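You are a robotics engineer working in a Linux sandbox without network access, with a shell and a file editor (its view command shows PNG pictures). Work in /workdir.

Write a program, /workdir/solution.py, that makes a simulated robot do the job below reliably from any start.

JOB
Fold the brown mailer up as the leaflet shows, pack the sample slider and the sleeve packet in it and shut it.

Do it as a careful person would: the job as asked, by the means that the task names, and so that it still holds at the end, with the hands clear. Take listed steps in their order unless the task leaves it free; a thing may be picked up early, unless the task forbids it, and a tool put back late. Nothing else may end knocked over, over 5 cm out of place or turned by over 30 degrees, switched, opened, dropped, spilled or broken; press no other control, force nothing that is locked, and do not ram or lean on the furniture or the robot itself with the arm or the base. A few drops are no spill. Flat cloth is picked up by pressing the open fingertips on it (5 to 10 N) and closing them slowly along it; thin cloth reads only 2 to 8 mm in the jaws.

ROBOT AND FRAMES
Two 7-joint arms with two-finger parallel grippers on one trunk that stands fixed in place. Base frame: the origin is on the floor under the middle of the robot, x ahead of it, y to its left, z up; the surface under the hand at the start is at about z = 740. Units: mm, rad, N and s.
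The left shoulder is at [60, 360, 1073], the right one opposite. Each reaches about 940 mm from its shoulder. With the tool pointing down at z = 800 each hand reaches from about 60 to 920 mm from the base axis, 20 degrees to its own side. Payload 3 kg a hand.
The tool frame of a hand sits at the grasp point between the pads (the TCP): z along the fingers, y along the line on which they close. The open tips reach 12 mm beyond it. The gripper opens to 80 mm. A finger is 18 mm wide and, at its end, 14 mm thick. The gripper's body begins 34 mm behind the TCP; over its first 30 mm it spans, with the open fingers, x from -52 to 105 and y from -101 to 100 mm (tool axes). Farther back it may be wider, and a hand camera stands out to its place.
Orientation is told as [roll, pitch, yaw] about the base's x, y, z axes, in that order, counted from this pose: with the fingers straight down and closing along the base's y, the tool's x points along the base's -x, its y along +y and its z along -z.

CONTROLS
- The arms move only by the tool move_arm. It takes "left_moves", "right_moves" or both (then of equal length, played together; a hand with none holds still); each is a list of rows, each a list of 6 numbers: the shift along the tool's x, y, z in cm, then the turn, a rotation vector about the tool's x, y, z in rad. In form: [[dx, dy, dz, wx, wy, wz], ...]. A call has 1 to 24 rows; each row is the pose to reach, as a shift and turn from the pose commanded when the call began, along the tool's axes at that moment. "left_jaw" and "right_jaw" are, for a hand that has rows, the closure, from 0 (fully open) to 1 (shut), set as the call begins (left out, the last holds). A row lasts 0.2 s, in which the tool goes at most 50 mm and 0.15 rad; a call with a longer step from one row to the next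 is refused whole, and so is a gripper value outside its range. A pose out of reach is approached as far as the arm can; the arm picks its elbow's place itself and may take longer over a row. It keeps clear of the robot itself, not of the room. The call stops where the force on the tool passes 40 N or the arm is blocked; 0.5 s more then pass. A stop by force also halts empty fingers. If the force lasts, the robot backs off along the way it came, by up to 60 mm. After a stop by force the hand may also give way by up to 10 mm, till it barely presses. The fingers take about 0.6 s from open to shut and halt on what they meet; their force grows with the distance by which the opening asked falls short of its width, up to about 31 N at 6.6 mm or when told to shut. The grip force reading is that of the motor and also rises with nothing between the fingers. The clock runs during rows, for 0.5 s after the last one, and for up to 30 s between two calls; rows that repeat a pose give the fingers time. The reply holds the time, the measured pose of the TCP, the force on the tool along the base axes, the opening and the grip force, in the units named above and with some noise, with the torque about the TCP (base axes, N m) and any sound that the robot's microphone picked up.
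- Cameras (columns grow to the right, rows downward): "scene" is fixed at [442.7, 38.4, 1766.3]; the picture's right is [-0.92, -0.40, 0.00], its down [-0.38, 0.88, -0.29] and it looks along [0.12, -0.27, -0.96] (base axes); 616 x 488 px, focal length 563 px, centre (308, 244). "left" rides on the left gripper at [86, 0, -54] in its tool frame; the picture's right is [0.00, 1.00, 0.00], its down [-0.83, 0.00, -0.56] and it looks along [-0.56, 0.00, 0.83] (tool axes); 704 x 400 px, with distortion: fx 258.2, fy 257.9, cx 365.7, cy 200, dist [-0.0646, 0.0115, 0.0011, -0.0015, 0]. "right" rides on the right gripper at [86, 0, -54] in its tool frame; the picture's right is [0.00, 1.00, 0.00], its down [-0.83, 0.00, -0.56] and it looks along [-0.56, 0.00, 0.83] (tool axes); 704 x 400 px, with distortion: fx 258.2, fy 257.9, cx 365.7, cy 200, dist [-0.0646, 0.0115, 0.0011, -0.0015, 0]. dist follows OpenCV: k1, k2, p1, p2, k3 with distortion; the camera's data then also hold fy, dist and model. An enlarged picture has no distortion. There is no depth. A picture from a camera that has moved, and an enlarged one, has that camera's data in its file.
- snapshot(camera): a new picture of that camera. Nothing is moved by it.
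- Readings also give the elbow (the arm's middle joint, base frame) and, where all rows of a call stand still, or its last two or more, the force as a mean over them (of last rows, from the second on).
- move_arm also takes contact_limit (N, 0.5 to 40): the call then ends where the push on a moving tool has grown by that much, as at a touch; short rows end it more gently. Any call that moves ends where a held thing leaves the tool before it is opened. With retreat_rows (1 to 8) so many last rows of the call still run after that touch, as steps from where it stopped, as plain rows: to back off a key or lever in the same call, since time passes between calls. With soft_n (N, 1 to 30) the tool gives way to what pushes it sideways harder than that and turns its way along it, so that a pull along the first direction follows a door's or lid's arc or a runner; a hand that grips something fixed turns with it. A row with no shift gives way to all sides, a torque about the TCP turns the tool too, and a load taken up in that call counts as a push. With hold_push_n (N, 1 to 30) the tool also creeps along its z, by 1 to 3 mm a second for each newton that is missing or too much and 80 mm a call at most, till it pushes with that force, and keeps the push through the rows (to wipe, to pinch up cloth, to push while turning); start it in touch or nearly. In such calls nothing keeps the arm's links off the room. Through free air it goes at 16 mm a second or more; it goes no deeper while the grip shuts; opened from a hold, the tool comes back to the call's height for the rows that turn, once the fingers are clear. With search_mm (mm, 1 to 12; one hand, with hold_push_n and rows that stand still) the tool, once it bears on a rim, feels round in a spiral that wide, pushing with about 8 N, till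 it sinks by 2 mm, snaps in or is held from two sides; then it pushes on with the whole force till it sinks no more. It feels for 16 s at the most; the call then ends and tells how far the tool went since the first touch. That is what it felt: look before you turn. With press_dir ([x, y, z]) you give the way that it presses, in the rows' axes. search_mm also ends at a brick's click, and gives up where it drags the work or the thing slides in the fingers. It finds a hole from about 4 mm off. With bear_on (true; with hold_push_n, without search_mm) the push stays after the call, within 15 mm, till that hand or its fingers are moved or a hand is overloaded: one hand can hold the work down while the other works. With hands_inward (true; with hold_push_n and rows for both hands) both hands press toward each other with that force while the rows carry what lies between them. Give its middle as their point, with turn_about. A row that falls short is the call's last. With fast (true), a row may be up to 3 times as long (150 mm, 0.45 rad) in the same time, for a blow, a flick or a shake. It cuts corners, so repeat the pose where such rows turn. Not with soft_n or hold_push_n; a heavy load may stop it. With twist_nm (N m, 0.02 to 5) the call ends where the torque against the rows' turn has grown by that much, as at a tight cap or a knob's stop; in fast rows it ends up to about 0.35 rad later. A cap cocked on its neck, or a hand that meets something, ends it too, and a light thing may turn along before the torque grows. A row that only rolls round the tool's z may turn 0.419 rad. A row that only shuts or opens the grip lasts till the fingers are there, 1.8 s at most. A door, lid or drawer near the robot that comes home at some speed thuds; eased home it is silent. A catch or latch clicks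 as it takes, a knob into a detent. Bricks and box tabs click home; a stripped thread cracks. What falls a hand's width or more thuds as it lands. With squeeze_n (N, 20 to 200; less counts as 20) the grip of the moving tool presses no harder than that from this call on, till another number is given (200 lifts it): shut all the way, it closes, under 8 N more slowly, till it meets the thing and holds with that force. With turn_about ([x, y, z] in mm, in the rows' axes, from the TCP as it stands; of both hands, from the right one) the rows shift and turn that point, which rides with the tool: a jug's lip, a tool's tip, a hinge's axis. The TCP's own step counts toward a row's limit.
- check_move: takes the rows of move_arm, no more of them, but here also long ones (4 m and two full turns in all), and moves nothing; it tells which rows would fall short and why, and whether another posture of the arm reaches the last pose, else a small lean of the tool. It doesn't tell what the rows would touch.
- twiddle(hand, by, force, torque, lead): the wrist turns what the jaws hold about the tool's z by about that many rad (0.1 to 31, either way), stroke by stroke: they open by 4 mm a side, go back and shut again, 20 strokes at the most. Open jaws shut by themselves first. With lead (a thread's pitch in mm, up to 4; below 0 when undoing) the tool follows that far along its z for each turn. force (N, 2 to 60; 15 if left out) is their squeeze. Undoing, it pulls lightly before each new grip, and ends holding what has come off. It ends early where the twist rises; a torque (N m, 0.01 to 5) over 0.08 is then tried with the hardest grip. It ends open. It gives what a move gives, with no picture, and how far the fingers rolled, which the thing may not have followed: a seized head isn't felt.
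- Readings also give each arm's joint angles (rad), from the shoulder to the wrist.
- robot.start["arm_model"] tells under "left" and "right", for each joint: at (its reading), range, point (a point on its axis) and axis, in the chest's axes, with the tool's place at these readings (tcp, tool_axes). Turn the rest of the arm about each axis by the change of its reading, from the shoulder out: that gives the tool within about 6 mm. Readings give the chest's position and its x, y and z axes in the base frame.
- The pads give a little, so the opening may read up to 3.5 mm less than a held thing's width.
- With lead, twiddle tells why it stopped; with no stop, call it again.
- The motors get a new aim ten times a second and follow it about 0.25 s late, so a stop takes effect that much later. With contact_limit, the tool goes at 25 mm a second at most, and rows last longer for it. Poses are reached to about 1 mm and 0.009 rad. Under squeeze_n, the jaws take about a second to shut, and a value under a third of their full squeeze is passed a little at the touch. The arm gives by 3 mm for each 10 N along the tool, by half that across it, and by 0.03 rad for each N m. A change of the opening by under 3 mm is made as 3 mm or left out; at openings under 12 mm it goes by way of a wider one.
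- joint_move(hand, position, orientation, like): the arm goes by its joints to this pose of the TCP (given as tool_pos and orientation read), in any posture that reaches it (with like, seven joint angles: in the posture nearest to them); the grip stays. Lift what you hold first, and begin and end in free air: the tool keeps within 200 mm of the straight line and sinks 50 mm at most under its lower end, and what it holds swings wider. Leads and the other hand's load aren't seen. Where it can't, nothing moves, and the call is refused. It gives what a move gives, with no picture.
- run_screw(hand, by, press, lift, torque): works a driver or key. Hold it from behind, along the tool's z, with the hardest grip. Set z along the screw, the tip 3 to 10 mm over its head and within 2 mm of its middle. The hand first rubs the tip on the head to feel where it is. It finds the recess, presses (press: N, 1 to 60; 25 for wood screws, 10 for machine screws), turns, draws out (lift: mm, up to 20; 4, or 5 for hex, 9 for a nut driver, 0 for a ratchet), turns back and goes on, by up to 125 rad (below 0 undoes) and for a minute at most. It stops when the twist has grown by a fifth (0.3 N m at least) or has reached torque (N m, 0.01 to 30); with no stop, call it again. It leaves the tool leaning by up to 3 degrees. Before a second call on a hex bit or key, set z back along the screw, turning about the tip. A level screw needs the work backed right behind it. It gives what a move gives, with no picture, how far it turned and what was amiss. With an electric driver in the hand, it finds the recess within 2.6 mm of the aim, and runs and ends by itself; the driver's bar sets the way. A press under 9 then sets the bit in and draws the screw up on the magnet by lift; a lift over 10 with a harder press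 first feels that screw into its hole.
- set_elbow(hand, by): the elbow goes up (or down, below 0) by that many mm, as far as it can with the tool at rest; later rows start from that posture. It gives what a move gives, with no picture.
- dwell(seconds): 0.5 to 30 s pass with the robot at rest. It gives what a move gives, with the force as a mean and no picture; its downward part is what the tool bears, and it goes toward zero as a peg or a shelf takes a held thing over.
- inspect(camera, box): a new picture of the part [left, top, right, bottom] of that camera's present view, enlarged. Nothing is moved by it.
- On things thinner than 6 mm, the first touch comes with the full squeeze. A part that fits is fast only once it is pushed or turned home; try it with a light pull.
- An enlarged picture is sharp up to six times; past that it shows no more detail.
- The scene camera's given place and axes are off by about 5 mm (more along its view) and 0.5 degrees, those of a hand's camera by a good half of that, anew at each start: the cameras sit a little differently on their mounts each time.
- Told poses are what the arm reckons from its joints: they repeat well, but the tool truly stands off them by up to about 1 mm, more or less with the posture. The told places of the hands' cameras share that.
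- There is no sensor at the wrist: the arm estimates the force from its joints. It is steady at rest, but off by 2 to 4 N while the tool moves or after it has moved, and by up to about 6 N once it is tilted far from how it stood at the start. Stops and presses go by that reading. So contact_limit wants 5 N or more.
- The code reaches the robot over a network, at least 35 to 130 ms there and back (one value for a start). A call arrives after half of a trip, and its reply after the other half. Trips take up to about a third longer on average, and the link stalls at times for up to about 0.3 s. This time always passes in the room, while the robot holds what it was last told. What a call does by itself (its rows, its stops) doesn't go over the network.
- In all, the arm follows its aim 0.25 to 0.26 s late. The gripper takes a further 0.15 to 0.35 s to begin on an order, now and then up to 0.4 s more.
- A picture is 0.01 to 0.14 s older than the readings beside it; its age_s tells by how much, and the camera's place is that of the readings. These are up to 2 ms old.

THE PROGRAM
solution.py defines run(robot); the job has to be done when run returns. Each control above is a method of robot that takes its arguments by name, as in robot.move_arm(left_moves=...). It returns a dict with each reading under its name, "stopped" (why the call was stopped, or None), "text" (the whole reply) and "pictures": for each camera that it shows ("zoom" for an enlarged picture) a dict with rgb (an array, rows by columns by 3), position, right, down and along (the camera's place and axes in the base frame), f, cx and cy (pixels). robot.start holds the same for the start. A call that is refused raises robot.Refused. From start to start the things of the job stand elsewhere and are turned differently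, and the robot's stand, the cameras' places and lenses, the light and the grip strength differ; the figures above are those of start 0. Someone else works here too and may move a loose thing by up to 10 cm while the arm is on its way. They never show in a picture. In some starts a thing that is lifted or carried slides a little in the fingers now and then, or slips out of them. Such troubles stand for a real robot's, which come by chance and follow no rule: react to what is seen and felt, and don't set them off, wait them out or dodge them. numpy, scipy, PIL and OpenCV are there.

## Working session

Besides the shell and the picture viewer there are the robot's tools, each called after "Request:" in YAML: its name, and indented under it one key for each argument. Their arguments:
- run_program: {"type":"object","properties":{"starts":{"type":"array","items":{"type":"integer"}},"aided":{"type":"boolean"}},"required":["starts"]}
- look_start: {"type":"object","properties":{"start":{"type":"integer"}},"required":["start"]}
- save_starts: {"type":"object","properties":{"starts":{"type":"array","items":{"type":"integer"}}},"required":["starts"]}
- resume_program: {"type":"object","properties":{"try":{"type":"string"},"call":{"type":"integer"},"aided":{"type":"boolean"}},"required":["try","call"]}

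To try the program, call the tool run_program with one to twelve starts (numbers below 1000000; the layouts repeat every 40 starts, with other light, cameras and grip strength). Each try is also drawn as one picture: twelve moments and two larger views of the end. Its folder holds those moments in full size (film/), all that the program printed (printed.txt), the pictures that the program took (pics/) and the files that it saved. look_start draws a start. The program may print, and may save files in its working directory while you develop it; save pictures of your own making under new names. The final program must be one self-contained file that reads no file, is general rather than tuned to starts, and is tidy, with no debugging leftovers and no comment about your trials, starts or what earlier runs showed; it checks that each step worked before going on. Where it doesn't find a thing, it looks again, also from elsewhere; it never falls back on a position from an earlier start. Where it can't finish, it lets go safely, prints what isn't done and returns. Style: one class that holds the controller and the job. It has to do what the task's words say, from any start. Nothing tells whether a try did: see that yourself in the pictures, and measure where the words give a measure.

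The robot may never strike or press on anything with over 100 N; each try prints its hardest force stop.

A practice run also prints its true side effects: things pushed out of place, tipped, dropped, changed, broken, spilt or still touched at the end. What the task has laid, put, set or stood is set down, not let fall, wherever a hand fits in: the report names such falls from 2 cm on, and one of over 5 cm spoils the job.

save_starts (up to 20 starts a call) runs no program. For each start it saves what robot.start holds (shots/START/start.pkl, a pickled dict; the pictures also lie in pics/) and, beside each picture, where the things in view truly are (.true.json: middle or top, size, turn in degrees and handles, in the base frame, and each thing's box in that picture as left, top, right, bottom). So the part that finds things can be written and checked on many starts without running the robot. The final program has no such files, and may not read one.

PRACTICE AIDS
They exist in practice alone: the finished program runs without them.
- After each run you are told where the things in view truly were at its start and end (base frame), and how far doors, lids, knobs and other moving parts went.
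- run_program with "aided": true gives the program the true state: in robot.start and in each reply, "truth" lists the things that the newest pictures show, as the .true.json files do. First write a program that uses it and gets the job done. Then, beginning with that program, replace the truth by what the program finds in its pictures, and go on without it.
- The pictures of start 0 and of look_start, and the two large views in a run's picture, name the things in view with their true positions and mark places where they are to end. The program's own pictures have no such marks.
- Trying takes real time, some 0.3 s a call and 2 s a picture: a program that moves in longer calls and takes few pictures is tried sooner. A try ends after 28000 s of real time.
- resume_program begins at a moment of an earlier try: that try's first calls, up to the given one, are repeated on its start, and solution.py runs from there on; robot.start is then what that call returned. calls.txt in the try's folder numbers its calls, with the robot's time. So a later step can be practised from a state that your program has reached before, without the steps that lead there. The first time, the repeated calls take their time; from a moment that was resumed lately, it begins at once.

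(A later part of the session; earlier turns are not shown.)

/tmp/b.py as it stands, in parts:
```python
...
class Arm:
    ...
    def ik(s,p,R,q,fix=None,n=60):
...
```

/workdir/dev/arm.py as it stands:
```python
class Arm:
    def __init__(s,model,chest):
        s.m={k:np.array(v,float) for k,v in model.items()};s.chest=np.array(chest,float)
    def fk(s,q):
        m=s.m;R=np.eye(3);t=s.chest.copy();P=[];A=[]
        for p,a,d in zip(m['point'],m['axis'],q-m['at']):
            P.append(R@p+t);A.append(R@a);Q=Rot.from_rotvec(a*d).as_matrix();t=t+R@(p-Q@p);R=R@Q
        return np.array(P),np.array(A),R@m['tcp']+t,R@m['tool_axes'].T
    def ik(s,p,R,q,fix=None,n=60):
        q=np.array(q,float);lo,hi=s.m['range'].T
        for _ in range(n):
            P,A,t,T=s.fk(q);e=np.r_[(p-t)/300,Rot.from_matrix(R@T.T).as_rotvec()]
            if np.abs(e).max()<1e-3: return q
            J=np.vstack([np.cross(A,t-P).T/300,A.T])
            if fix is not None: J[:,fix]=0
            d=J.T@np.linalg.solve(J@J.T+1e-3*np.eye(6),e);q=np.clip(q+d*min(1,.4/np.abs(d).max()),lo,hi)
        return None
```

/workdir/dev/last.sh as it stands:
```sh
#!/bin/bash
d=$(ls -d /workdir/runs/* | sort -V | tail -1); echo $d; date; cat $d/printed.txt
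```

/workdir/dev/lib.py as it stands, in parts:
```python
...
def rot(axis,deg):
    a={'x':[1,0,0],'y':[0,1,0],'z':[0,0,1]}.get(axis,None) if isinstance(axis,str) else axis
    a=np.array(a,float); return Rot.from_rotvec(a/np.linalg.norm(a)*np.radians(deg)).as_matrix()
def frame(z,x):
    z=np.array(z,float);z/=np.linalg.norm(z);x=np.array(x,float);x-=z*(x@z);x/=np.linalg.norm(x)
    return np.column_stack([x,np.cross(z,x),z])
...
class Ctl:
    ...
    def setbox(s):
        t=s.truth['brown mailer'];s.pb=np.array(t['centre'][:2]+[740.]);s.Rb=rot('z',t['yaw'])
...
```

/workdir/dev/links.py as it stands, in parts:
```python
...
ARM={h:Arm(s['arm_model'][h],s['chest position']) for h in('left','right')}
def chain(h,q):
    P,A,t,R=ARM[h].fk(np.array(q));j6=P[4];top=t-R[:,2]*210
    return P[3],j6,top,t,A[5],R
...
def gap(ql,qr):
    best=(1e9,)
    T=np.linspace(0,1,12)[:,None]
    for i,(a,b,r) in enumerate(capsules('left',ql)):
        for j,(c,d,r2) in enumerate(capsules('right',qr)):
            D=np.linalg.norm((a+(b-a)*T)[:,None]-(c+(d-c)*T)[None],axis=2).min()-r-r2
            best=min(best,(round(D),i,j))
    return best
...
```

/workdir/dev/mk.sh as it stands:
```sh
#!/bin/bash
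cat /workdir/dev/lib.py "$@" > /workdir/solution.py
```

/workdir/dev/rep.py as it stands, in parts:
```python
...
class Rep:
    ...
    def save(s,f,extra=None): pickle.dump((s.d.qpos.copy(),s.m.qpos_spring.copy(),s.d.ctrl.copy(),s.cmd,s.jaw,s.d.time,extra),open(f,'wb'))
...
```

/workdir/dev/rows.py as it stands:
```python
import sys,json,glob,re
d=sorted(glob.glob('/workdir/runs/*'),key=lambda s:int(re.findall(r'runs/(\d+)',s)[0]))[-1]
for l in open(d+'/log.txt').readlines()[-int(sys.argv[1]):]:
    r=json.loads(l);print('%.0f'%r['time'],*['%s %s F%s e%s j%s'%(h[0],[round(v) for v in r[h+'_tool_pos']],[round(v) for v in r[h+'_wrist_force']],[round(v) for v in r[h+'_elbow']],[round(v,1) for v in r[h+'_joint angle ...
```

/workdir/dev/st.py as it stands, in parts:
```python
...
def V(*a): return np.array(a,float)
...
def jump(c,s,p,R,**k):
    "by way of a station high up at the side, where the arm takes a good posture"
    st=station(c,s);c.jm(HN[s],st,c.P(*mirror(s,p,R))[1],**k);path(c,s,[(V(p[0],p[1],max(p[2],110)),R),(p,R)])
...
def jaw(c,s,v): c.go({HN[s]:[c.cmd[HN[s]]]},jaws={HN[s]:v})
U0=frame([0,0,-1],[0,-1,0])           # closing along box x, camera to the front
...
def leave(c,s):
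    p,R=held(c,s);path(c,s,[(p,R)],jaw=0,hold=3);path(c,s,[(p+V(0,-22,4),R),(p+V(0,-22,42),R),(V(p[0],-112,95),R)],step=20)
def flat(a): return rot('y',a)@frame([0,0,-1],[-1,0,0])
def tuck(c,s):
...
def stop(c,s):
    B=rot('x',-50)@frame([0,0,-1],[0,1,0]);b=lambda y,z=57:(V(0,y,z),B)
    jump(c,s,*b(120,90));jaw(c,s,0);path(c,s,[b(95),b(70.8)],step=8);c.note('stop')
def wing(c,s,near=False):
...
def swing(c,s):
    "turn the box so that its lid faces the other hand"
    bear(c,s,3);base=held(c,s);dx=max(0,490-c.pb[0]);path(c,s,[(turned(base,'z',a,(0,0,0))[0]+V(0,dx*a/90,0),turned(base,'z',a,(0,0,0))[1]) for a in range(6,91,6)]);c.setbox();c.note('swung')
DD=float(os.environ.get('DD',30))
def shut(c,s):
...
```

Request:
resume_program:
  try: "runs/042_start6"
  call: 181
  aided: true

```text
start 6: the program ran to its end; ended at 555 s after 81 calls; force stops 0; side effects: none; picture: runs/046_start6/film.png
truly, at the start (base frame, mm): brown mailer middle [496.0, 14.0, 741.0], turned 90.0 degrees; sample slider middle [631.0, 370.0, 749.0], turned -123.0 degrees; brown mailer inside top [492.0, 14.0, 743.0], turned 90.0 degrees; sleeve packet middle [674.0, -159.0, 749.0], turned -146.0 degrees; brown mailer left front ear middle [580.0, -100.0, 741.0], turned to -0.0 degrees (shut 90.0, open 0.0); brown mailer left wall top middle [496.0, -146.0, 741.0], turned to 0.0 degrees (shut 90.0, open 0.0); brown mailer left inner wall middle [496.0, -180.0, 741.0], turned to 0.0 degrees (shut 90.0, open 0.0); brown mailer left outer wall middle [496.0, -111.0, 741.0], turned to -0.0 degrees (shut 90.0, open 0.0); brown mailer front wall middle [581.0, 14.0, 741.0], turned to 0.0 degrees (shut 90.0, open 0.0); brown mailer left back ear middle [412.0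, -100.0, 741.0], turned to 0.0 degrees (shut 90.0, open 0.0); brown mailer right inner wall middle [496.0, 208.0, 741.0], turned to 0.0 degrees (shut 90.0, open 0.0); brown mailer right wall top middle [496.0, 174.0, 741.0], turned to 0.0 degrees (shut 90.0, open 0.0); brown mailer right front ear middle [580.0, 128.0, 741.0], turned to -0.0 degrees (shut 90.0, open 0.0); brown mailer right outer wall middle [496.0, 139.0, 741.0], turned to -0.0 degrees (shut 90.0, open 0.0); brown mailer back wall middle [410.0, 14.0, 741.0], turned to -0.0 degrees (shut 90.0, open 0.0); brown mailer right back ear middle [412.0, 128.0, 741.0], turned to -0.0 degrees (shut 90.0, open 0.0)
truly, at the end (base frame, mm): brown mailer middle [491.0, -1.0, 741.0], turned 180.0 degrees; sample slider middle [631.0, 370.0, 749.0], turned -123.0 degrees; brown mailer inside top [491.0, -5.0, 743.0], turned 180.0 degrees; sleeve packet middle [674.0, -159.0, 749.0], turned -146.0 degrees; brown mailer back wall middle [490.0, -55.0, 773.0], turned to 89.6 degrees (shut 90.0, open 0.0); brown mailer lid middle [490.0, -56.0, 857.0], turned to -0.7 degrees (shut 90.0, open 0.0); brown mailer front wall middle [491.0, 53.0, 773.0], turned to 90.3 degrees (shut 90.0, open 0.0); brown mailer right back ear middle [400.0, -31.0, 772.0], turned to 89.5 degrees (shut 90.0, open 0.0); brown mailer left lid wing middle [572.0, -33.0, 858.0], turned to 91.2 degrees (shut 90.0, open 0.0); brown mailer right lid wing middle [409.0, -33.0, 858.0], turned to 90.9 degrees (shut 90.0, open 0.0); brown mailer tuck flap middle [490.0, -58.0, 937.0], turned to 0.1 degrees (shut 90.0, open 0.0); brown mailer left wall top middle [581.0, -1.0, 805.0], turned to 81.1 degrees (shut 90.0, open 0.0); brown mailer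 left inner wall middle [577.0, -1.0, 775.0], turned to 98.1 degrees (shut 90.0, open 0.0); brown mailer right inner wall middle [404.0, -1.0, 775.0], turned to 98.8 degrees (shut 90.0, open 0.0); brown mailer right wall top middle [400.0, -1.0, 805.0], turned to 80.4 degrees (shut 90.0, open 0.0); brown mailer left outer wall middle [584.0, -1.0, 773.0], turned to 89.6 degrees (shut 90.0, open 0.0)
truly, parts that move: brown mailer left front ear turns from 90 (shut) to 0 (open) degrees: -0 at the start, -0 to 89.5 on the way, 89.5 at the end; brown mailer left wall top turns from 90 (shut) to 0 (open) degrees: 0 at the start, 0 to 81.1 on the way, 81.1 at the end; brown mailer left inner wall turns from 90 (shut) to 0 (open) degrees: 0 at the start, 0 to 98.2 on the way, 98.1 at the end; brown mailer left outer wall turns from 90 (shut) to 0 (open) degrees: -0 at the start, -0 to 89.6 on the way, 89.6 at the end; brown mailer front wall turns from 90 (shut) to 0 (open) degrees: 0 at the start, 0 to 90.3 on the way, 90.3 at the end; brown mailer left back ear turns from 90 (shut) to 0 (open) degrees: 0 at the start, 0 to 89.5 on the way, 89.5 at the end; brown mailer right inner wall turns from 90 (shut) to 0 (open) degrees: 0 at the start, 0 to 98.9 on the way, 98.8 at the end; brown mailer right wall top turns from 90 (shut) to 0 (open) degrees: 0 at the start, 0 to 80.4 on the way, 80.4 at the end
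left hand out of reach, approached as far as the arm can: row 8 (row 8: the arm would meet the other arm; short by 14.0 mm and 0.0 rad)']
  NOTE ['left hand out of reach, approached as far as the arm can: row 1 (row 1: the arm would meet the other arm; short by 7.0 mm and 0.0 rad)']
[shut0] t=513 box=[-0.0, -1.0, 1.0],180.0 L F[0, 0, 1] g60 e246 R F[-5, 0, -2] g80 e-465 
  NOTE ['left hand out of reach, approached as far as the arm can: row 1 (row 1: the arm would meet the other arm; short by 6.0 mm and 0.0 rad)']
[shut1] t=514 box=[-0.0, -1.0, 1.0],180.0 L F[1, 0, 1] g60 e246 R F[-5, 0, -2] g80 e-465 
  NOTE ['left hand out of reach, approached as far as the arm can: row 1 (row 1: the arm would meet the other arm; short by 7.0 mm and 0.017 rad)']
[shut2] t=514 box=[-0.0, -1.0, 1.0],180.0 L F[1, 0, 1] g60 e246 R F[-5, 0, -2] g80 e-465 
[shut3] t=517 box=[-0.0, -1.0, 3.0],180.0 L F[-1, 0, 1] g60 e287 R F[-6, 1, -2] g80 e-465 
[shut4] t=518 box=[-0.0, -1.0, 1.0],180.0 L F[0, 0, 2] g60 e298 R F[-6, 0, -2] g80 e-465 
[shut5] t=519 box=[-0.0, -1.0, 1.0],180.0 L F[-1, 1, 1] g60 e310 R F[-6, 0, -2] g80 e-465 
[shut6] t=520 box=[-0.0, -1.0, 1.0],180.0 L F[1, 2, 3] g60 e322 R F[-5, 0, -2] g80 e-465 
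[shut7] t=522 box=[-0.0, -1.0, 1.0],180.0 L F[-1, 2, 3] g60 e324 R F[-5, 0, -3] g80 e-465 
[shut8] t=523 box=[-0.0, -1.0, 1.0],180.0 L F[0, 2, 3] g60 e324 R F[-5, 0, -3] g80 e-465 
[shut9] t=524 box=[-0.0, -1.0, 1.0],180.0 L F[1, 3, 3] g60 e324 R F[-5, 0, -3] g80 e-465 
[shut10] t=525 box=[-0.0, -1.0, 1.0],180.0 L F[0, 1, 2] g60 e324 R F[-5, 0, -3] g80 e-465 
[shut11] t=526 box=[-0.0, -1.0, 1.0],180.0 L F[0, 3, 3] g60 e324 R F[-5, 0, -2] g80 e-465 
[off0] t=527 box=[-0.0, -1.0, 1.0],180.0 L F[-2, 1, 1] g60 e330 R F[-5, 0, -3] g80 e-465 
[off1] t=529 box=[-0.0, -1.0, 1.0],180.0 L F[0, 1, 0] g60 e336 R F[-5, 0, -3] g80 e-465 
[off2] t=531 box=[-0.0, -1.0, 1.0],180.0 L F[0, -1, 2] g60 e321 R F[-5, 0, -2] g80 e-465 
[down0] t=533 box=[-0.0, -1.0, 1.0],180.0 L F[0, 0, 3] g60 e317 R F[-4, 0, -3] g80 e-465 
[down1] t=534 box=[-0.0, -1.0, 1.0],180.0 L F[0, 0, 3] g60 e315 R F[-4, 0, -3] g80 e-465 
[down2] t=535 box=[-0.0, -1.0, 1.0],180.0 L F[0, 0, 3] g60 e314 R F[-4, 0, -3] g80 e-465 
[down3] t=536 box=[-0.0, -1.0, 1.0],180.0 L F[0, 0, 3] g60 e315 R F[-5, 0, -3] g80 e-465 
[up] t=546 box=[-0.0, -1.0, 1.0],180.0 L F[2, 0, 0] g60 e324 R F[-5, 0, -3] g80 e-465 
[end] t=555 box=[-0.0, -1.0, 1.0],180.0 L F[2, 0, 0] g60 e324 R F[-5, 0, -3] g80 e-465 L.wing=91 R.wing=91 tuck=0 lid=-1
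```

```bash
cd /workdir; dev/last.sh | head -22 | cut -c1-220
```

```text
/workdir/runs/046_start6
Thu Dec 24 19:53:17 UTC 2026
[taken] t=387 box=[-1.0, 0.0, 2.0],-90.0 L F[2, -1, 0] g24 e413 R F[2, -3, 8] g3 e-227 L.wall top=81 R.wall top=80 L.outer=90 R.outer=90 L.inner=98 R.inner=99 R.back ear=90 L.front ear=90 front=90 back=89
[wing] t=399 box=[0.0, 2.0, 1.0],-91.0 L F[-3, -2, 2] g49 e276 R F[3, 1, 7] g3 e-224 L.wing=149 L.back ear=90 lid=-2
[wing pinched] t=400 box=[0.0, 1.0, 1.0],-91.0 L F[-3, 0, 3] g17 e277 R F[2, 0, 4] g3 e-224 L.wing=159
[wing off] t=407 box=[-1.0, 1.0, 2.0],-90.0 L F[0, -1, 2] g48 e327 R F[3, 0, 7] g3 e-224 L.wing=91
[taken] t=429 box=[1.0, -0.0, 2.0],-90.0 L F[-1, -2, 10] g3 e222 R F[0, 1, 0] g80 e-415 
[wing] t=442 box=[-1.0, 1.0, 1.0],-89.0 L F[-2, 0, 9] g3 e223 R F[0, 6, 0] g48 e-246 R.wing=148
[wing pinched] t=443 box=[0.0, 1.0, 2.0],-90.0 L F[-2, 0, 6] g3 e223 R F[-1, 6, -1] g17 e-248 R.wing=158
[wing off] t=450 box=[0.0, 1.0, 2.0],-90.0 L F[-2, -1, 9] g3 e222 R F[-2, 8, -1] g48 e-296 R.wing=91
[swung] t=457 box=[0.0, 0.0, 2.0],-180.0 L F[2, 2, 4] g3 e267 R F[-8, 0, -2] g48 e-369 
[stop] t=472 box=[0.0, 0.0, 1.0],-180.0 L F[1, 0, 1] g80 e302 R F[-5, -2, 0] g80 e-464 
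  NOTE ['left hand out of reach, approached as far as the arm can: row 8 (row 8: the arm would meet the other arm; short by 10.0 mm and 0.0 rad)']
  NOTE ['left hand out of reach, approached as far as the arm can: row 1 (row 1: the arm would meet the other arm; short by 14.0 mm and 0.0 rad)']
  NOTE ['left hand out of reach, approached as far as the arm can: row 1 (row 1: the arm would meet the other arm; short by 34.0 mm and 0.0 rad)']
[tuck pinched] t=484 box=[-0.0, -1.0, 1.0],180.0 L F[0, 1, 1] g0 e313 R F[-5, 0, -2] g80 e-465 
  NOTE ['left hand out of reach, approached as far as the arm can: row 1 (row 1: the arm would meet the other arm; short by 34.0 mm and 0.052 rad)']
[tuck] t=485 box=[-0.0, -1.0, 1.0],180.0 L F[0, 1, 1] g0 e313 R F[-5, 0, -1] g80 e-465 
[tuck back] t=499 box=[-0.0, -1.0, 1.0],180.0 L F[1, 0, 1] g0 e395 R F[-4, -1, -1] g80 e-465 
[tuck off] t=502 box=[-0.0, -1.0, 1.0],180.0 L F[2, 2, -1] g48 e410 R F[-4, 0, -1] g80 e-465 
  NOTE ['left hand out of reach, approached as far as the arm can: row 8 (row 8: the arm would meet the other arm; short by 14.0 mm and 0.0 rad)']
  NOTE ['left hand out of reach, approached as far as the arm can: row 1 (row 1: the arm would meet the other arm; short by 7.0 mm and 0.0 rad)']
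```

```bash
cd /workdir; python dev/rows.py 44 left right | head -16 | cut -c1-230; python dev/links.py 46 44 | head -14|cut -c1-220; grep -n joint_move runs/046_start6/calls.txt | tail -5; python -c "
from PIL import Image;import glob
f=sorted(glob.glob('runs/046_start6/film/*'));print(f[-5:])
o=Image.new('RGB',(1232,488));[o.paste(Image.open(x).resize((616,488)),(616*i,0)) for i,x in enumerate((f[-4],f[-2]))];o.save('/tmp/a.png')"
```

```text
459 l [520, 52, 790] F[1, -2, 2] e[269, 267, 1306] j[0.3, 0.5, 0.2, 2.2, -0.3, 0.5, -2.4] r [430, -292, 960] F[8, 0, -2] e[174, -369, 1379] j[0.5, 0.1, -0.8, 2.6, 1.2, 1.7, 0.4]
461 l [519, 111, 835] F[1, -3, 1] e[236, 302, 1342] j[0.2, 0.4, 0.3, 2.3, -0.2, 0.5, -2.5] r [430, -292, 959] F[8, -1, -2] e[174, -369, 1379] j[0.5, 0.1, -0.8, 2.6, 1.2, 1.7, 0.4]
462 l [520, 111, 835] F[0, -2, 1] e[236, 302, 1342] j[0.2, 0.4, 0.3, 2.3, -0.2, 0.5, -2.5] r [491, -292, 960] F[5, 2, -2] e[219, -347, 1358] j[0.5, 0.3, -0.8, 2.4, 1.3, 1.7, 0.4]
466 l [520, 111, 835] F[0, 0, 1] e[236, 302, 1342] j[0.2, 0.4, 0.3, 2.3, -0.2, 0.5, -2.5] r [490, -292, 960] F[4, -1, -1] e[118, -450, 1382] j[1.3, -0.3, -1.4, 2.5, 0.8, 0.9, -2.2]
468 l [520, 111, 835] F[0, 0, 1] e[236, 302, 1342] j[0.2, 0.4, 0.3, 2.3, -0.2, 0.5, -2.5] r [491, -122, 830] F[4, 1, 0] e[279, -477, 1286] j[2.3, -0.7, -2.0, 2.5, 1.0, 0.3, -2.4]
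470 l [520, 111, 835] F[0, 0, 1] e[236, 302, 1342] j[0.2, 0.4, 0.3, 2.3, -0.2, 0.5, -2.5] r [491, -122, 830] F[4, 1, -1] e[278, -477, 1286] j[2.3, -0.7, -2.0, 2.5, 1.0, 0.3, -2.4]
472 l [520, 111, 835] F[-1, 0, 1] e[236, 302, 1342] j[0.2, 0.4, 0.3, 2.3, -0.2, 0.5, -2.5] r [491, -73, 797] F[5, 2, 0] e[322, -464, 1238] j[2.5, -0.9, -2.1, 2.4, 1.0, 0.1, -2.4]
474 l [491, 288, 960] F[0, -1, -1] e[89, 344, 1398] j[-0.0, -0.2, 0.2, 2.6, 0.1, 0.7, -3.0] r [491, -73, 797] F[5, 0, -1] e[322, -465, 1237] j[2.5, -0.9, -2.1, 2.4, 1.0, 0.1, -2.4]
479 l [491, 288, 960] F[0, -2, 2] e[86, 324, 1397] j[-0.4, -0.2, 0.5, 2.6, 0.1, 0.7, 0.1] r [490, -73, 797] F[5, 1, -2] e[322, -465, 1237] j[2.5, -0.9, -2.1, 2.4, 1.0, 0.1, -2.4]
481 l [491, -8, 1011] F[0, -1, 1] e[179, 313, 1374] j[-0.1, 0.2, 0.9, 2.1, -0.2, 1.0, 0.8] r [491, -73, 797] F[5, 0, -2] e[322, -465, 1237] j[2.5, -0.9, -2.1, 2.4, 1.0, 0.1, -2.4]
482 l [491, -8, 1011] F[0, -1, 1] e[178, 313, 1374] j[-0.1, 0.2, 0.9, 2.1, -0.2, 1.0, 0.8] r [491, -73, 797] F[5, 0, -1] e[322, -465, 1237] j[2.5, -0.9, -2.1, 2.4, 1.0, 0.1, -2.4]
483 l [491, -8, 1011] F[0, -1, 1] e[178, 313, 1374] j[-0.1, 0.2, 0.9, 2.1, -0.2, 1.0, 0.8] r [491, -73, 797] F[5, 0, -2] e[322, -465, 1237] j[2.5, -0.9, -2.1, 2.4, 1.0, 0.1, -2.4]
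484 l [491, -8, 1011] F[0, -1, 1] e[178, 313, 1374] j[-0.1, 0.2, 0.9, 2.1, -0.2, 1.0, 0.8] r [491, -73, 797] F[5, 0, -2] e[322, -465, 1237] j[2.5, -0.9, -2.1, 2.4, 1.0, 0.1, -2.4]
485 l [491, -8, 1011] F[0, -1, 1] e[178, 313, 1374] j[-0.1, 0.2, 0.9, 2.1, -0.2, 1.0, 0.8] r [491, -73, 797] F[5, 0, -1] e[322, -465, 1237] j[2.5, -0.9, -2.1, 2.4, 1.0, 0.1, -2.4]
495 l [491, -8, 1011] F[0, -1, 1] e[178, 313, 1374] j[-0.1, 0.2, 0.9, 2.1, -0.2, 1.0, 0.8] r [491, -73, 797] F[5, 0, -2] e[322, -465, 1237] j[2.5, -0.9, -2.1, 2.4, 1.0, 0.1, -2.4]
499 l [491, -24, 943] F[-1, 0, 1] e[259, 395, 1330] j[-0.6, 0.6, 1.3, 2.3, 0.9, 0.2, -0.4] r [490, -73, 797] F[4, 1, -1] e[322, -465, 1237] j[2.5, -0.9, -2.1, 2.4, 1.0, 0.1, -2.4]
459 [(287, 4, 4), (287, 4, 4)] l w[457.0, 113.0, 997.0] top[520.0, 52.0, 1000.0] a6[0.7, 0.7, 0.0] r w[395.0, -482.0, 1075.0] top[430.0, -499.0, 996.0] a6[0.9, 0.1, 0.4]
461 [(332, 4, 4), (332, 4, 4)] l w[448.0, 163.0, 1042.0] top[519.0, 111.0, 1045.0] a6[0.6, 0.8, -0.0] r w[395.0, -482.0, 1074.0] top[429.0, -499.0, 995.0] a6[0.9, 0.1, 0.4]
462 [(332, 4, 4), (332, 4, 4)] l w[449.0, 163.0, 1042.0] top[519.0, 110.0, 1044.0] a6[0.6, 0.8, -0.0] r w[454.0, -483.0, 1074.0] top[492.0, -499.0, 997.0] a6[0.9, 0.1, 0.4]
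466 [(325, 4, 4), (325, 4, 4)] l w[449.0, 163.0, 1042.0] top[520.0, 111.0, 1045.0] a6[0.6, 0.8, -0.0] r w[422.0, -415.0, 1135.0] top[490.0, -453.0, 1095.0] a6[0.6, 0.5, 0.6]
468 [(143, 4, 4), (143, 4, 4)] l w[449.0, 163.0, 1042.0] top[519.0, 111.0, 1044.0] a6[0.6, 0.8, 0.0] r w[430.0, -240.0, 1012.0] top[491.0, -283.0, 965.0] a6[0.7, 0.4, 0.5]
470 [(145, 4, 4), (145, 4, 4)] l w[449.0, 163.0, 1042.0] top[520.0, 111.0, 1045.0] a6[0.6, 0.8, -0.0] r w[430.0, -241.0, 1012.0] top[491.0, -284.0, 965.0] a6[0.7, 0.4, 0.5]
472 [(104, 4, 4), (104, 4, 4)] l w[449.0, 163.0, 1042.0] top[520.0, 111.0, 1045.0] a6[0.6, 0.8, -0.0] r w[432.0, -189.0, 980.0] top[490.0, -234.0, 932.0] a6[0.8, 0.4, 0.5]
474 [(285, 4, 1), (316, 4, 0)] l w[403.0, 299.0, 1167.0] top[491.0, 288.0, 1170.0] a6[0.1, 1.0, -0.0] r w[432.0, -189.0, 980.0] top[490.0, -234.0, 932.0] a6[0.8, 0.4, 0.5]
479 [(285, 4, 1), (315, 4, 0)] l w[403.0, 293.0, 1167.0] top[491.0, 288.0, 1170.0] a6[0.1, 1.0, 0.0] r w[432.0, -189.0, 981.0] top[490.0, -234.0, 932.0] a6[0.7, 0.4, 0.5]
481 [(6, 4, 1), (60, 4, 0)] l w[432.0, 55.0, 1218.0] top[491.0, -10.0, 1221.0] a6[0.7, 0.7, 0.0] r w[432.0, -189.0, 980.0] top[490.0, -234.0, 932.0] a6[0.8, 0.4, 0.5]
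482 [(7, 4, 1), (61, 4, 0)] l w[432.0, 56.0, 1218.0] top[491.0, -9.0, 1221.0] a6[0.7, 0.7, -0.0] r w[432.0, -189.0, 980.0] top[490.0, -234.0, 932.0] a6[0.7, 0.4, 0.5]
483 [(7, 4, 1), (61, 4, 0)] l w[432.0, 56.0, 1218.0] top[491.0, -9.0, 1221.0] a6[0.7, 0.7, -0.0] r w[432.0, -189.0, 980.0] top[490.0, -234.0, 932.0] a6[0.7, 0.4, 0.5]
484 [(7, 4, 1), (61, 4, 0)] l w[432.0, 56.0, 1218.0] top[491.0, -9.0, 1221.0] a6[0.7, 0.7, -0.0] r w[432.0, -189.0, 980.0] top[490.0, -234.0, 932.0] a6[0.7, 0.4, 0.5]
485 [(7, 4, 1), (61, 4, 0)] l w[432.0, 56.0, 1218.0] top[491.0, -9.0, 1221.0] a6[0.7, 0.7, -0.0] r w[432.0, -189.0, 980.0] top[490.0, -234.0, 932.0] a6[0.7, 0.4, 0.5]
201:201 418.5 s joint_move
207:207 432.3 s joint_move
222:222 466.4 s joint_move
227:227 479.2 s joint_move
238:238 508.6 s joint_move
['runs/046_start6/film/07_495s.png', 'runs/046_start6/film/08_522s.png', 'runs/046_start6/film/09_555s.png', 'runs/046_start6/film/10_555s.png', 'runs/046_start6/film/11_555s.png']
```

View /tmp/a.png

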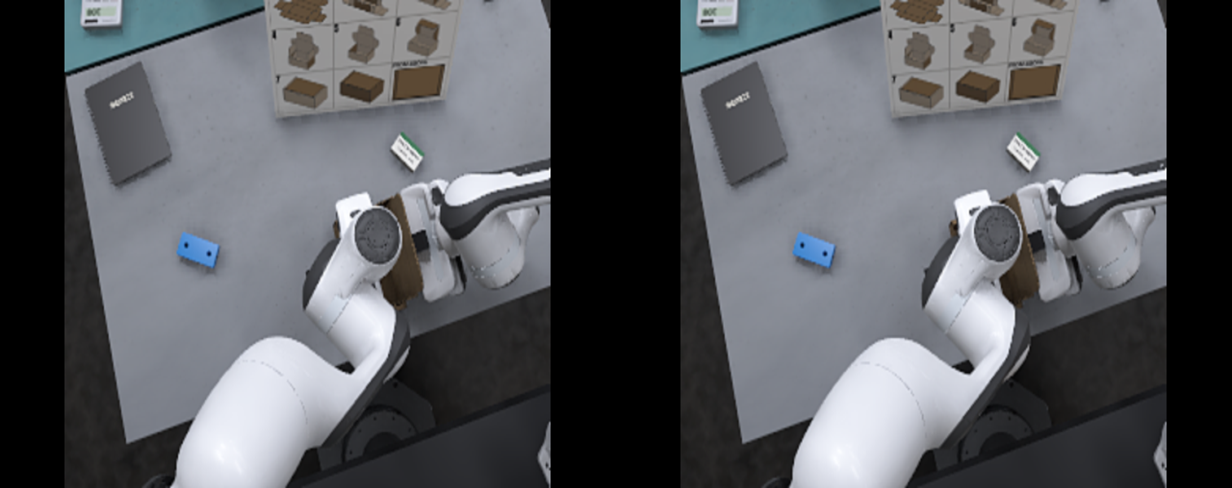

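```bash
cd /workdir/dev; python - <<'E'
s=open('st.py').read()
s=s.replace("B=rot('x',-50)@frame([0,0,-1],[0,1,0]);b=lambda y,z=57:(V(0,y,z),B)","B=rot('z',90)@flat(74);b=lambda y,z=52:(V(0,y,z),B)").replace("[b(95),b(70.8)]","[b(95),b(69.8)]")
open('st.py','w').write(s)
E
cat > e16.py <<'E'
def run(robot):
    c=Ctl(robot);c.setbox();stop(c,1);tuck(c,-1);shut(c,-1)
E
./mk.sh st.py e16.py
```

```text
(no output)
```

Request:
resume_program:
  try: "runs/046_start6"
  call: 220
  aided: true

```text
start 6: the program ran to its end; ended at 558 s after 42 calls; force stops 0; side effects: sample box back is still touched; sample box flap is still touched; picture: runs/047_start6/film.png
truly, at the start (base frame, mm): brown mailer middle [496.0, 14.0, 741.0], turned 90.0 degrees; sample slider middle [631.0, 370.0, 749.0], turned -123.0 degrees; brown mailer inside top [492.0, 14.0, 743.0], turned 90.0 degrees; sleeve packet middle [674.0, -159.0, 749.0], turned -146.0 degrees; brown mailer left front ear middle [580.0, -100.0, 741.0], turned to -0.0 degrees (shut 90.0, open 0.0); brown mailer left wall top middle [496.0, -146.0, 741.0], turned to 0.0 degrees (shut 90.0, open 0.0); brown mailer left inner wall middle [496.0, -180.0, 741.0], turned to 0.0 degrees (shut 90.0, open 0.0); brown mailer left outer wall middle [496.0, -111.0, 741.0], turned to -0.0 degrees (shut 90.0, open 0.0); brown mailer front wall middle [581.0, 14.0, 741.0], turned to 0.0 degrees (shut 90.0, open 0.0); brown mailer left back ear middle [412.0, -100.0, 741.0], turned to 0.0 degrees (shut 90.0, open 0.0); brown mailer right inner wall middle [496.0, 208.0, 741.0], turned to 0.0 degrees (shut 90.0, open 0.0); brown mailer right wall top middle [496.0, 174.0, 741.0], turned to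 0.0 degrees (shut 90.0, open 0.0); brown mailer right front ear middle [580.0, 128.0, 741.0], turned to -0.0 degrees (shut 90.0, open 0.0); brown mailer right outer wall middle [496.0, 139.0, 741.0], turned to -0.0 degrees (shut 90.0, open 0.0); brown mailer back wall middle [410.0, 14.0, 741.0], turned to -0.0 degrees (shut 90.0, open 0.0); brown mailer right back ear middle [412.0, 128.0, 741.0], turned to -0.0 degrees (shut 90.0, open 0.0)
truly, at the end (base frame, mm): brown mailer middle [489.0, -2.0, 768.0], turned -180.0 degrees; sample slider middle [631.0, 370.0, 749.0], turned -123.0 degrees; brown mailer inside top [489.0, -6.0, 770.0], turned -180.0 degrees; sleeve packet middle [674.0, -159.0, 749.0], turned -146.0 degrees; brown mailer back wall middle [490.0, -56.0, 799.0], turned to 90.3 degrees (shut 90.0, open 0.0); brown mailer front wall middle [489.0, 51.0, 800.0], turned to 90.2 degrees (shut 90.0, open 0.0); brown mailer lid middle [489.0, -54.0, 883.0], turned to 2.9 degrees (shut 90.0, open 0.0); brown mailer tuck flap middle [489.0, -27.0, 949.0], turned to 56.8 degrees (shut 90.0, open 0.0); brown mailer right back ear middle [399.0, -32.0, 798.0], turned to 89.5 degrees (shut 90.0, open 0.0); brown mailer left lid wing middle [571.0, -30.0, 882.0], turned to 91.2 degrees (shut 90.0, open 0.0); brown mailer left wall top middle [580.0, -2.0, 832.0], turned to 81.2 degrees (shut 90.0, open 0.0); brown mailer right lid wing middle [408.0, -31.0, 882.0], turned to 90.8 degrees (shut 90.0, open 0.0); brown mailer right wall top middle [399.0, -3.0, 832.0], turned to 80.4 degrees (shut 90.0, open 0.0); brown mailer left inner wall middle [576.0, -2.0, 801.0], turned to 98.1 degrees (shut 90.0, open 0.0); brown mailer right inner wall middle [403.0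, -3.0, 801.0], turned to 98.8 degrees (shut 90.0, open 0.0); brown mailer left outer wall middle [583.0, -2.0, 800.0], turned to 89.6 degrees (shut 90.0, open 0.0)
truly, parts that move: brown mailer left front ear turns from 90 (shut) to 0 (open) degrees: -0 at the start, -0 to 89.5 on the way, 89.5 at the end; brown mailer left wall top turns from 90 (shut) to 0 (open) degrees: 0 at the start, 0 to 81.2 on the way, 81.2 at the end; brown mailer left inner wall turns from 90 (shut) to 0 (open) degrees: 0 at the start, 0 to 98.2 on the way, 98.1 at the end; brown mailer left outer wall turns from 90 (shut) to 0 (open) degrees: -0 at the start, -0 to 89.6 on the way, 89.6 at the end; brown mailer front wall turns from 90 (shut) to 0 (open) degrees: 0 at the start, 0 to 90.3 on the way, 90.2 at the end; brown mailer left back ear turns from 90 (shut) to 0 (open) degrees: 0 at the start, 0 to 89.5 on the way, 89.5 at the end; brown mailer right inner wall turns from 90 (shut) to 0 (open) degrees: 0 at the start, 0 to 98.9 on the way, 98.8 at the end; brown mailer right wall top turns from 90 (shut) to 0 (open) degrees: 0 at the start, 0 to 80.4 on the way, 80.4 at the end
approached as far as the arm can: row 8 (row 8: the arm would meet the other arm; short by 10.0 mm and 0.0 rad)']
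  NOTE ['left hand out of reach, approached as far as the arm can: row 1 (row 1: the arm would meet the other arm; short by 7.0 mm and 0.0 rad)']
[shut0] t=516 box=[-0.0, -3.0, 1.0],180.0 L F[-1, 1, 2] g60 e272 R F[-7, 0, 1] g80 e-220 
  NOTE ['left hand out of reach, approached as far as the arm can: row 3 (row 3: the arm would meet the other arm; short by 8.0 mm and 0.0 rad)']
[shut1] t=517 box=[-0.0, -3.0, 1.0],180.0 L F[-2, -1, 3] g60 e270 R F[-7, 0, 1] g80 e-220 
[shut2] t=519 box=[-0.0, -3.0, 3.0],180.0 L F[-1, 0, 2] g60 e307 R F[-7, 0, 0] g80 e-220 
[shut3] t=520 box=[-0.0, -3.0, 1.0],180.0 L F[0, 1, 2] g60 e334 R F[-8, 0, -1] g80 e-221 
[shut4] t=521 box=[1.0, -3.0, 2.0],180.0 L F[0, 1, 3] g60 e354 R F[-8, 0, -1] g80 e-221 tuck=58
[shut5] t=522 box=[1.0, -2.0, 2.0],-180.0 L F[1, 1, 4] g60 e374 R F[-7, 0, -1] g80 e-221 tuck=67
[shut6] t=523 box=[1.0, -1.0, 2.0],-180.0 L F[0, 2, 5] g60 e397 R F[-8, 0, -2] g80 e-221 lid=6 tuck=78
[shut7] t=524 box=[1.0, -1.0, 1.0],-180.0 L F[0, 0, 6] g60 e400 R F[-8, -1, -2] g80 e-221 lid=11 back=91 tuck=89
[shut8] t=526 box=[1.0, -1.0, 1.0],-180.0 L F[1, 0, 12] g60 e403 R F[-8, -1, -2] g80 e-221 lid=16 tuck=102
[shut9] t=526 box=[1.0, 1.0, 1.0],-180.0 L F[-2, 0, 6] g60 e402 R F[-8, -1, -2] g80 e-221 L.front ear=90 lid=13 tuck=119
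[shut10] t=528 box=[1.0, 1.0, 1.0],-180.0 L F[-1, 1, 6] g60 e402 R F[-8, -1, -2] g80 e-221 tuck=124
[shut11] t=528 box=[1.0, 2.0, 1.0],-180.0 L F[0, -1, 5] g60 e402 R F[-8, 0, -2] g80 e-221 lid=10 tuck=126
[off0] t=529 box=[1.0, 1.0, 1.0],-180.0 L F[-1, 2, 2] g60 e411 R F[-8, -1, -1] g80 e-221 lid=3
[off1] t=532 box=[1.0, 1.0, 1.0],-180.0 L F[0, 2, -1] g60 e420 R F[-7, -1, -2] g80 e-221 tuck=67
[off2] t=533 box=[1.0, -9.0, 12.0],-180.0 L F[0, 0, 2] g60 e395 R F[-6, -2, -2] g80 e-221 lid=2
[down0] t=536 box=[1.0, -11.0, 5.0],-180.0 L F[2, -1, 3] g60 e390 R F[-6, -2, -2] g80 e-221 tuck=64
[down1] t=537 box=[1.0, -11.0, 6.0],-180.0 L F[2, -1, 4] g60 e388 R F[-6, -2, -2] g80 e-221 
[down2] t=538 box=[1.0, -9.0, 7.0],-180.0 L F[1, 1, 3] g60 e388 R F[-6, -2, -2] g80 e-221 
[down3] t=539 box=[1.0, -9.0, 7.0],-180.0 L F[-1, 1, 4] g60 e387 R F[-6, -2, -2] g80 e-221 lid=3
[up] t=549 box=[1.0, -0.0, 28.0],-180.0 L F[0, 1, -1] g60 e395 R F[-6, -2, -2] g80 e-221 tuck=57
[end] t=558 box=[2.0, -0.0, 28.0],-180.0 L F[0, 1, -1] g60 e395 R F[-6, -2, -2] g80 e-221 L.wing=91 lid=3 R.wing=91 tuck=57
```

```bash
cd /workdir; dev/last.sh | head -12 | cut -c1-220; python dev/rows.py 42 left right | head -24 | cut -c1-230 | awk 'NR>3&&NR%2'; python dev/links.py 47 42 | head -24|cut -c1-220| awk 'NR>3&&NR%2'
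```

```text
/workdir/runs/047_start6
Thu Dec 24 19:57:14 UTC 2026
[stop] t=469 box=[-0.0, -1.0, 1.0],-180.0 L F[0, 1, 2] g80 e302 R F[-6, 0, 0] g80 e-224 front=90 L.wall top=81 L.inner=98 L.outer=90 L.wing=91 R.wall top=80 L.back ear=90 R.inner=99 back=89 R.wing=91 R.back ear=90
[tuck pinched] t=485 box=[-0.0, -1.0, 2.0],-180.0 L F[-1, 1, 2] g2 e298 R F[-6, -1, 0] g80 e-224 
[tuck] t=488 box=[-0.0, -4.0, 5.0],180.0 L F[0, -3, 8] g2 e565 R F[-6, 1, 0] g80 e-224 R.outer=90 tuck=90
[tuck back] t=500 box=[1.0, -3.0, 4.0],180.0 L F[3, 0, 3] g2 e459 R F[-7, 0, 0] g80 e-224 tuck=54
[tuck off] t=503 box=[-0.0, -3.0, 1.0],180.0 L F[1, 2, 1] g48 e499 R F[-5, -2, -1] g80 e-224 
  NOTE ['left hand out of reach, approached as far as the arm can: row 8 (row 8: the arm would meet the other arm; short by 10.0 mm and 0.0 rad)']
  NOTE ['left hand out of reach, approached as far as the arm can: row 1 (row 1: the arm would meet the other arm; short by 7.0 mm and 0.0 rad)']
[shut0] t=516 box=[-0.0, -3.0, 1.0],180.0 L F[-1, 1, 2] g60 e272 R F[-7, 0, 1] g80 e-220 
  NOTE ['left hand out of reach, approached as far as the arm can: row 3 (row 3: the arm would meet the other arm; short by 8.0 mm and 0.0 rad)']
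[shut1] t=517 box=[-0.0, -3.0, 1.0],180.0 L F[-2, -1, 3] g60 e270 R F[-7, 0, 1] g80 e-220 
469 l [520, 111, 835] F[0, -1, 2] e[236, 302, 1342] j[0.2, 0.4, 0.3, 2.3, -0.2, 0.5, -2.5] r [491, -72, 792] F[6, 0, 0] e[278, -224, 1274] j[0.7, 0.7, -0.4, 2.3, 1.9, 1.5, 0.3]
477 l [491, 288, 960] F[0, -2, 2] e[86, 326, 1397] j[-0.3, -0.2, 0.5, 2.6, 0.1, 0.7, 0.1] r [491, -72, 792] F[5, 1, -1] e[278, -224, 1274] j[0.7, 0.7, -0.4, 2.3, 1.9, 1.5, 0.3]
481 l [491, -56, 1019] F[-1, 0, 2] e[205, 300, 1359] j[-0.0, 0.3, 0.8, 1.9, -0.3, 1.0, 0.9] r [491, -72, 792] F[4, 1, -1] e[278, -224, 1274] j[0.7, 0.7, -0.4, 2.3, 1.9, 1.5, 0.3]
485 l [491, -56, 961] F[1, -1, 2] e[232, 298, 1343] j[0.0, 0.4, 0.8, 2.0, -0.4, 0.9, 1.0] r [491, -72, 792] F[6, 1, 0] e[278, -224, 1274] j[0.7, 0.7, -0.4, 2.3, 1.9, 1.5, 0.3]
498 l [491, -15, 914] F[1, 2, 6] e[306, 565, 1008] j[-0.9, 1.7, 1.3, 2.4, -0.2, 0.0, -0.1] r [491, -72, 792] F[6, -1, 0] e[279, -224, 1274] j[0.7, 0.7, -0.4, 2.3, 1.9, 1.5, 0.3]
502 l [491, -24, 943] F[-2, 0, 1] e[297, 459, 1275] j[-0.7, 0.8, 1.3, 2.4, 0.0, 0.1, 0.3] r [491, -72, 792] F[6, 1, 0] e[279, -224, 1274] j[0.7, 0.7, -0.4, 2.3, 1.9, 1.5, 0.3]
505 l [490, 288, 960] F[-1, -1, 2] e[95, 623, 1264] j[-1.8, 0.9, 1.6, 2.6, -0.1, 0.7, -0.0] r [491, -72, 792] F[6, 1, -2] e[277, -220, 1273] j[0.7, 0.7, -0.4, 2.3, 1.9, 1.5, 0.3]
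514 l [491, -6, 988] F[1, -1, 1] e[286, 272, 1292] j[0.1, 0.7, 1.0, 1.6, -0.8, 1.8, -0.3] r [491, -72, 792] F[7, 0, 1] e[277, -221, 1273] j[0.7, 0.7, -0.4, 2.3, 1.9, 1.5, 0.3]
516 l [491, -6, 988] F[1, -1, 2] e[286, 272, 1292] j[0.1, 0.7, 1.0, 1.6, -0.8, 1.8, -0.3] r [491, -72, 792] F[7, 0, 1] e[277, -220, 1273] j[0.7, 0.7, -0.4, 2.3, 1.9, 1.5, 0.3]
519 l [491, 3, 930] F[1, 0, 2] e[296, 307, 1293] j[-0.1, 0.7, 1.0, 1.8, -0.8, 1.5, -0.3] r [491, -72, 792] F[7, 0, 0] e[277, -220, 1273] j[0.7, 0.7, -0.4, 2.3, 1.9, 1.5, 0.3]
469 [(127, 4, 4), (127, 4, 4)] l w[449.0, 163.0, 1042.0] top[520.0, 111.0, 1045.0] a6[0.6, 0.8, -0.0] r w[465.0, -248.0, 929.0] top[491.0, -274.0, 849.0] a6[1.0, 0.1, 0.3]
477 [(342, 4, 4), (339, 1, 0)] l w[403.0, 293.0, 1167.0] top[491.0, 287.0, 1170.0] a6[0.1, 1.0, 0.0] r w[465.0, -248.0, 929.0] top[491.0, -274.0, 849.0] a6[1.0, 0.1, 0.3]
481 [(26, 4, 1), (53, 4, 0)] l w[439.0, 14.0, 1226.0] top[491.0, -57.0, 1229.0] a6[0.8, 0.6, 0.0] r w[465.0, -248.0, 929.0] top[491.0, -274.0, 849.0] a6[1.0, 0.1, 0.3]
485 [(23, 4, 1), (39, 4, 0)] l w[444.0, 17.0, 1169.0] top[491.0, -57.0, 1171.0] a6[0.8, 0.5, 0.0] r w[465.0, -248.0, 929.0] top[491.0, -274.0, 849.0] a6[1.0, 0.1, 0.3]
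498 [(128, 4, 4), (128, 4, 4)] l w[403.0, 189.0, 945.0] top[490.0, 194.0, 933.0] a6[-0.1, 0.1, -1.0] r w[465.0, -248.0, 929.0] top[491.0, -274.0, 849.0] a6[1.0, 0.1, 0.3]
502 [(130, 4, 1), (139, 4, 0)] l w[408.0, 150.0, 1059.0] top[492.0, 135.0, 1080.0] a6[0.3, 0.6, -0.7] r w[465.0, -248.0, 929.0] top[491.0, -274.0, 849.0] a6[1.0, 0.1, 0.3]
505 [(425, 4, 4), (425, 4, 4)] l w[402.0, 444.0, 1096.0] top[490.0, 447.0, 1098.0] a6[-0.0, 0.7, -0.8] r w[466.0, -249.0, 930.0] top[492.0, -275.0, 850.0] a6[1.0, 0.1, 0.3]
514 [(25, 2, 1), (41, 1, 0)] l w[462.0, -68.0, 1203.0] top[490.0, -136.0, 1154.0] a6[0.9, 0.3, 0.2] r w[465.0, -248.0, 929.0] top[492.0, -274.0, 849.0] a6[1.0, 0.1, 0.3]
516 [(25, 2, 1), (41, 1, 0)] l w[462.0, -68.0, 1203.0] top[490.0, -136.0, 1154.0] a6[0.9, 0.3, 0.2] r w[465.0, -248.0, 929.0] top[492.0, -274.0, 849.0] a6[1.0, 0.1, 0.3]
519 [(44, 2, 1), (66, 3, 0)] l w[466.0, -18.0, 1152.0] top[491.0, -94.0, 1116.0] a6[1.0, 0.3, 0.1] r w[465.0, -248.0, 929.0] top[492.0, -274.0, 849.0] a6[1.0, 0.1, 0.3]
```

```bash
cd /workdir; cat > /tmp/p.py <<'E'
import sys;sys.argv=['x'];__name__='m'
exec(open('/workdir/dev/links.py').read());exec(open('/workdir/dev/st.py').read())
Rb=rot('z',180)
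ql=ARM['left'].ik(V(491,-40,945),Rb@rot('x',-38)@U0,[0.1,0.7,1.0,1.6,-0.8,1.8,-0.3]);print(ql.round(1))
for a in (74,60):
  R=Rb@rot('z',90)@flat(a)
  for name,p in(('stop',V(491,-72,792)),('station',V(491,-290,960))):
    q=ARM['right'].ik(p,R,[0.7,0.7,-0.4,2.3,1.9,1.5,0.3])
    for j in np.arange(0.8,2.6,.3):
        q0=q.copy();q0[0]=j;q=ARM['right'].ik(p,R,q0,fix=0,n=200)
        if q is None: break
        print(a,name,q.round(1).tolist(),chain('right',q)[0].round(),chain('right',q)[1].round(),gap(ql,q))
E
python /tmp/p.py
```

```text
[ 0.2  0.8  0.9  1.5 -0.9  1.8 -0.3]
74 stop [0.8, 0.7, -0.5, 2.3, 1.9, 1.5, 0.3] [ 270. -203. 1268.] [ 463. -248.  929.] (-26, 2, 1)
74 stop [1.1, 0.9, -0.8, 2.3, 2.1, 1.7, 0.4] [ 239. -140. 1235.] [ 456. -249.  927.] (-23, 2, 1)
74 stop [1.4, 1.2, -1.0, 2.4, 2.4, 2.0, 0.6] [ 183.  -68. 1151.] [ 441. -251.  919.] (-3, 3, 1)
74 station [0.8, 0.3, -1.1, 2.4, 1.3, 1.7, 0.5] [ 208. -313. 1360.] [ 451. -467. 1092.] (109, 3, 1)
74 station [1.1, 1.1, -1.5, 2.4, 1.7, 2.4, 0.5] [ 261. -147. 1218.] [ 452. -467. 1093.] (36, 3, 1)
74 station [1.4, -1.2, -1.7, 2.5, 0.1, 0.8, 1.3] [  90. -666. 1184.] [ 407. -482. 1042.] (138, 2, 4)
74 station [1.7, -0.4, -1.9, 2.5, 1.0, 1.2, 0.7] [ 155. -493. 1356.] [ 437. -470. 1084.] (138, 2, 4)
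74 station [2.0, -0.2, -2.3, 2.5, 1.1, 1.3, 0.6] [ 169. -445. 1369.] [ 442. -469. 1087.] (138, 2, 4)
74 station [2.3, -0.2, -2.6, 2.4, 1.1, 1.4, 0.6] [ 176. -422. 1372.] [ 444. -468. 1089.] (138, 2, 4)
60 stop [0.8, 0.6, -0.4, 2.3, 1.8, 1.2, 0.4] [ 248. -217. 1299.] [ 456. -211.  966.] (-51, 2, 1)
60 stop [1.1, 0.7, -0.7, 2.3, 1.9, 1.3, 0.5] [ 222. -165. 1279.] [ 452. -212.  964.] (-49, 3, 1)
60 stop [1.4, 0.9, -1.0, 2.4, 2.1, 1.6, 0.6] [ 177.  -95. 1223.] [ 444. -214.  960.] (-43, 3, 1)
60 stop [1.7, 1.5, -1.2, 2.4, 2.6, 2.0, 0.9] [  96.  -36. 1057.] [ 421. -225.  942.] (-13, 3, 1)
60 station [0.8, 0.1, -1.0, 2.5, 1.1, 1.3, 0.6] [ 154. -363. 1386.] [ 439. -434. 1125.] (93, 3, 1)
60 station [1.1, 0.1, -1.3, 2.5, 1.2, 1.4, 0.6] [ 158. -343. 1384.] [ 440. -433. 1126.] (90, 3, 1)
60 station [1.4, -0.9, -1.6, 2.6, 0.2, 0.7, 1.3] [  99. -618. 1270.] [ 407. -456. 1086.] (113, 3, 1)
60 station [1.7, -0.1, -1.9, 2.5, 1.0, 1.2, 0.7] [ 145. -404. 1385.] [ 435. -435. 1123.] (95, 3, 1)
60 station [2.0, -0.1, -2.2, 2.5, 1.1, 1.2, 0.7] [ 148. -391. 1386.] [ 437. -435. 1123.] (95, 3, 1)
60 station [2.3, -0.0, -2.5, 2.5, 1.1, 1.2, 0.7] [ 149. -385. 1386.] [ 437. -434. 1124.] (94, 3, 1)
```

```bash
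cd /workdir; sed -i 's/np.arange(0.8,2.6,.3)/np.arange(0.6,-1.3,-.3)/; s/for a in (74,60)/for a in (74,)/' /tmp/p.py; python /tmp/p.py
```

```text
[ 0.2  0.8  0.9  1.5 -0.9  1.8 -0.3]
74 stop [0.6, 0.6, -0.3, 2.3, 1.9, 1.4, 0.3] [ 284. -239. 1278.] [ 466. -248.  930.] (-19, 2, 1)
74 stop [0.3, 0.6, -0.0, 2.3, 1.8, 1.3, 0.3] [ 300. -289. 1283.] [ 469. -247.  931.] (-8, 3, 1)
74 stop [0.0, 0.6, 0.3, 2.3, 1.7, 1.1, 0.2] [ 312. -339. 1279.] [ 471. -247.  931.] (7, 3, 1)
74 stop [-0.3, 0.7, 0.6, 2.3, 1.6, 0.9, 0.2] [ 323. -395. 1264.] [ 471. -247.  932.] (27, 3, 1)
74 stop [-0.6, 0.9, 0.9, 2.3, 1.4, 0.7, 0.3] [ 329. -468. 1224.] [ 469. -247.  931.] (52, 2, 1)
74 stop [-0.9, 1.3, 1.1, 2.3, 0.9, 0.3, 0.5] [ 313. -561. 1122.] [ 447. -250.  922.] (47, 3, 1)
74 station [0.6, 0.2, -0.9, 2.4, 1.3, 1.6, 0.5] [ 200. -343. 1368.] [ 450. -468. 1092.] (119, 3, 1)
74 station [0.3, 0.2, -0.6, 2.4, 1.2, 1.6, 0.5] [ 192. -367. 1371.] [ 448. -468. 1091.] (126, 3, 1)
74 station [0.0, 0.2, -0.3, 2.4, 1.2, 1.5, 0.5] [ 188. -383. 1373.] [ 447. -468. 1090.] (130, 3, 1)
74 station [-0.3, 0.2, 0.0, 2.4, 1.2, 1.5, 0.5] [ 184. -396. 1373.] [ 446. -468. 1090.] (133, 3, 1)
74 station [-0.6, 0.2, 0.3, 2.4, 1.2, 1.4, 0.5] [ 180. -409. 1373.] [ 445. -468. 1089.] (136, 3, 1)
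74 station [-0.9, 0.2, 0.6, 2.4, 1.1, 1.4, 0.6] [ 175. -426. 1372.] [ 444. -468. 1088.] (138, 2, 4)
74 station [-1.2, 0.2, 0.9, 2.5, 1.1, 1.3, 0.6] [ 167. -452. 1368.] [ 442. -469. 1087.] (138, 2, 4)
```

```bash
cd /workdir/dev; python - <<'E'
s=open('st.py').read()
s=s.replace("jump(c,s,*b(120,90));jaw(c,s,0)","jump(c,s,*b(120,90),like=[-1.2,.6,1.3,2.5,.8,1,.7]);print(c.last['right_elbow']);jaw(c,s,0)")
s=s.replace("dx=max(0,490-c.pb[0]);","dx=c.Rb.T@V(max(0,490-c.pb[0]),70-c.pb[1],0);").replace("+V(0,dx*a/90,0)","+dx*a/90")
open('st.py','w').write(s)
E
cat > e16.py <<'E'
def run(robot):
    c=Ctl(robot);c.setbox();swing(c,-1);leave(c,-1);c.setbox();stop(c,1);tuck(c,-1);shut(c,-1)
E
./mk.sh st.py e16.py; sed -n 212,221p ../runs/046_start6/calls.txt
```

```text
212 443.3 s move_arm
213 446.4 s dwell
214 447.6 s move_arm
215 450.4 s move_arm
216 452.0 s move_arm
217 453.0 s move_arm
218 456.6 s move_arm
219 459.0 s move_arm
220 460.8 s move_arm
221 462.0 s move_arm
```

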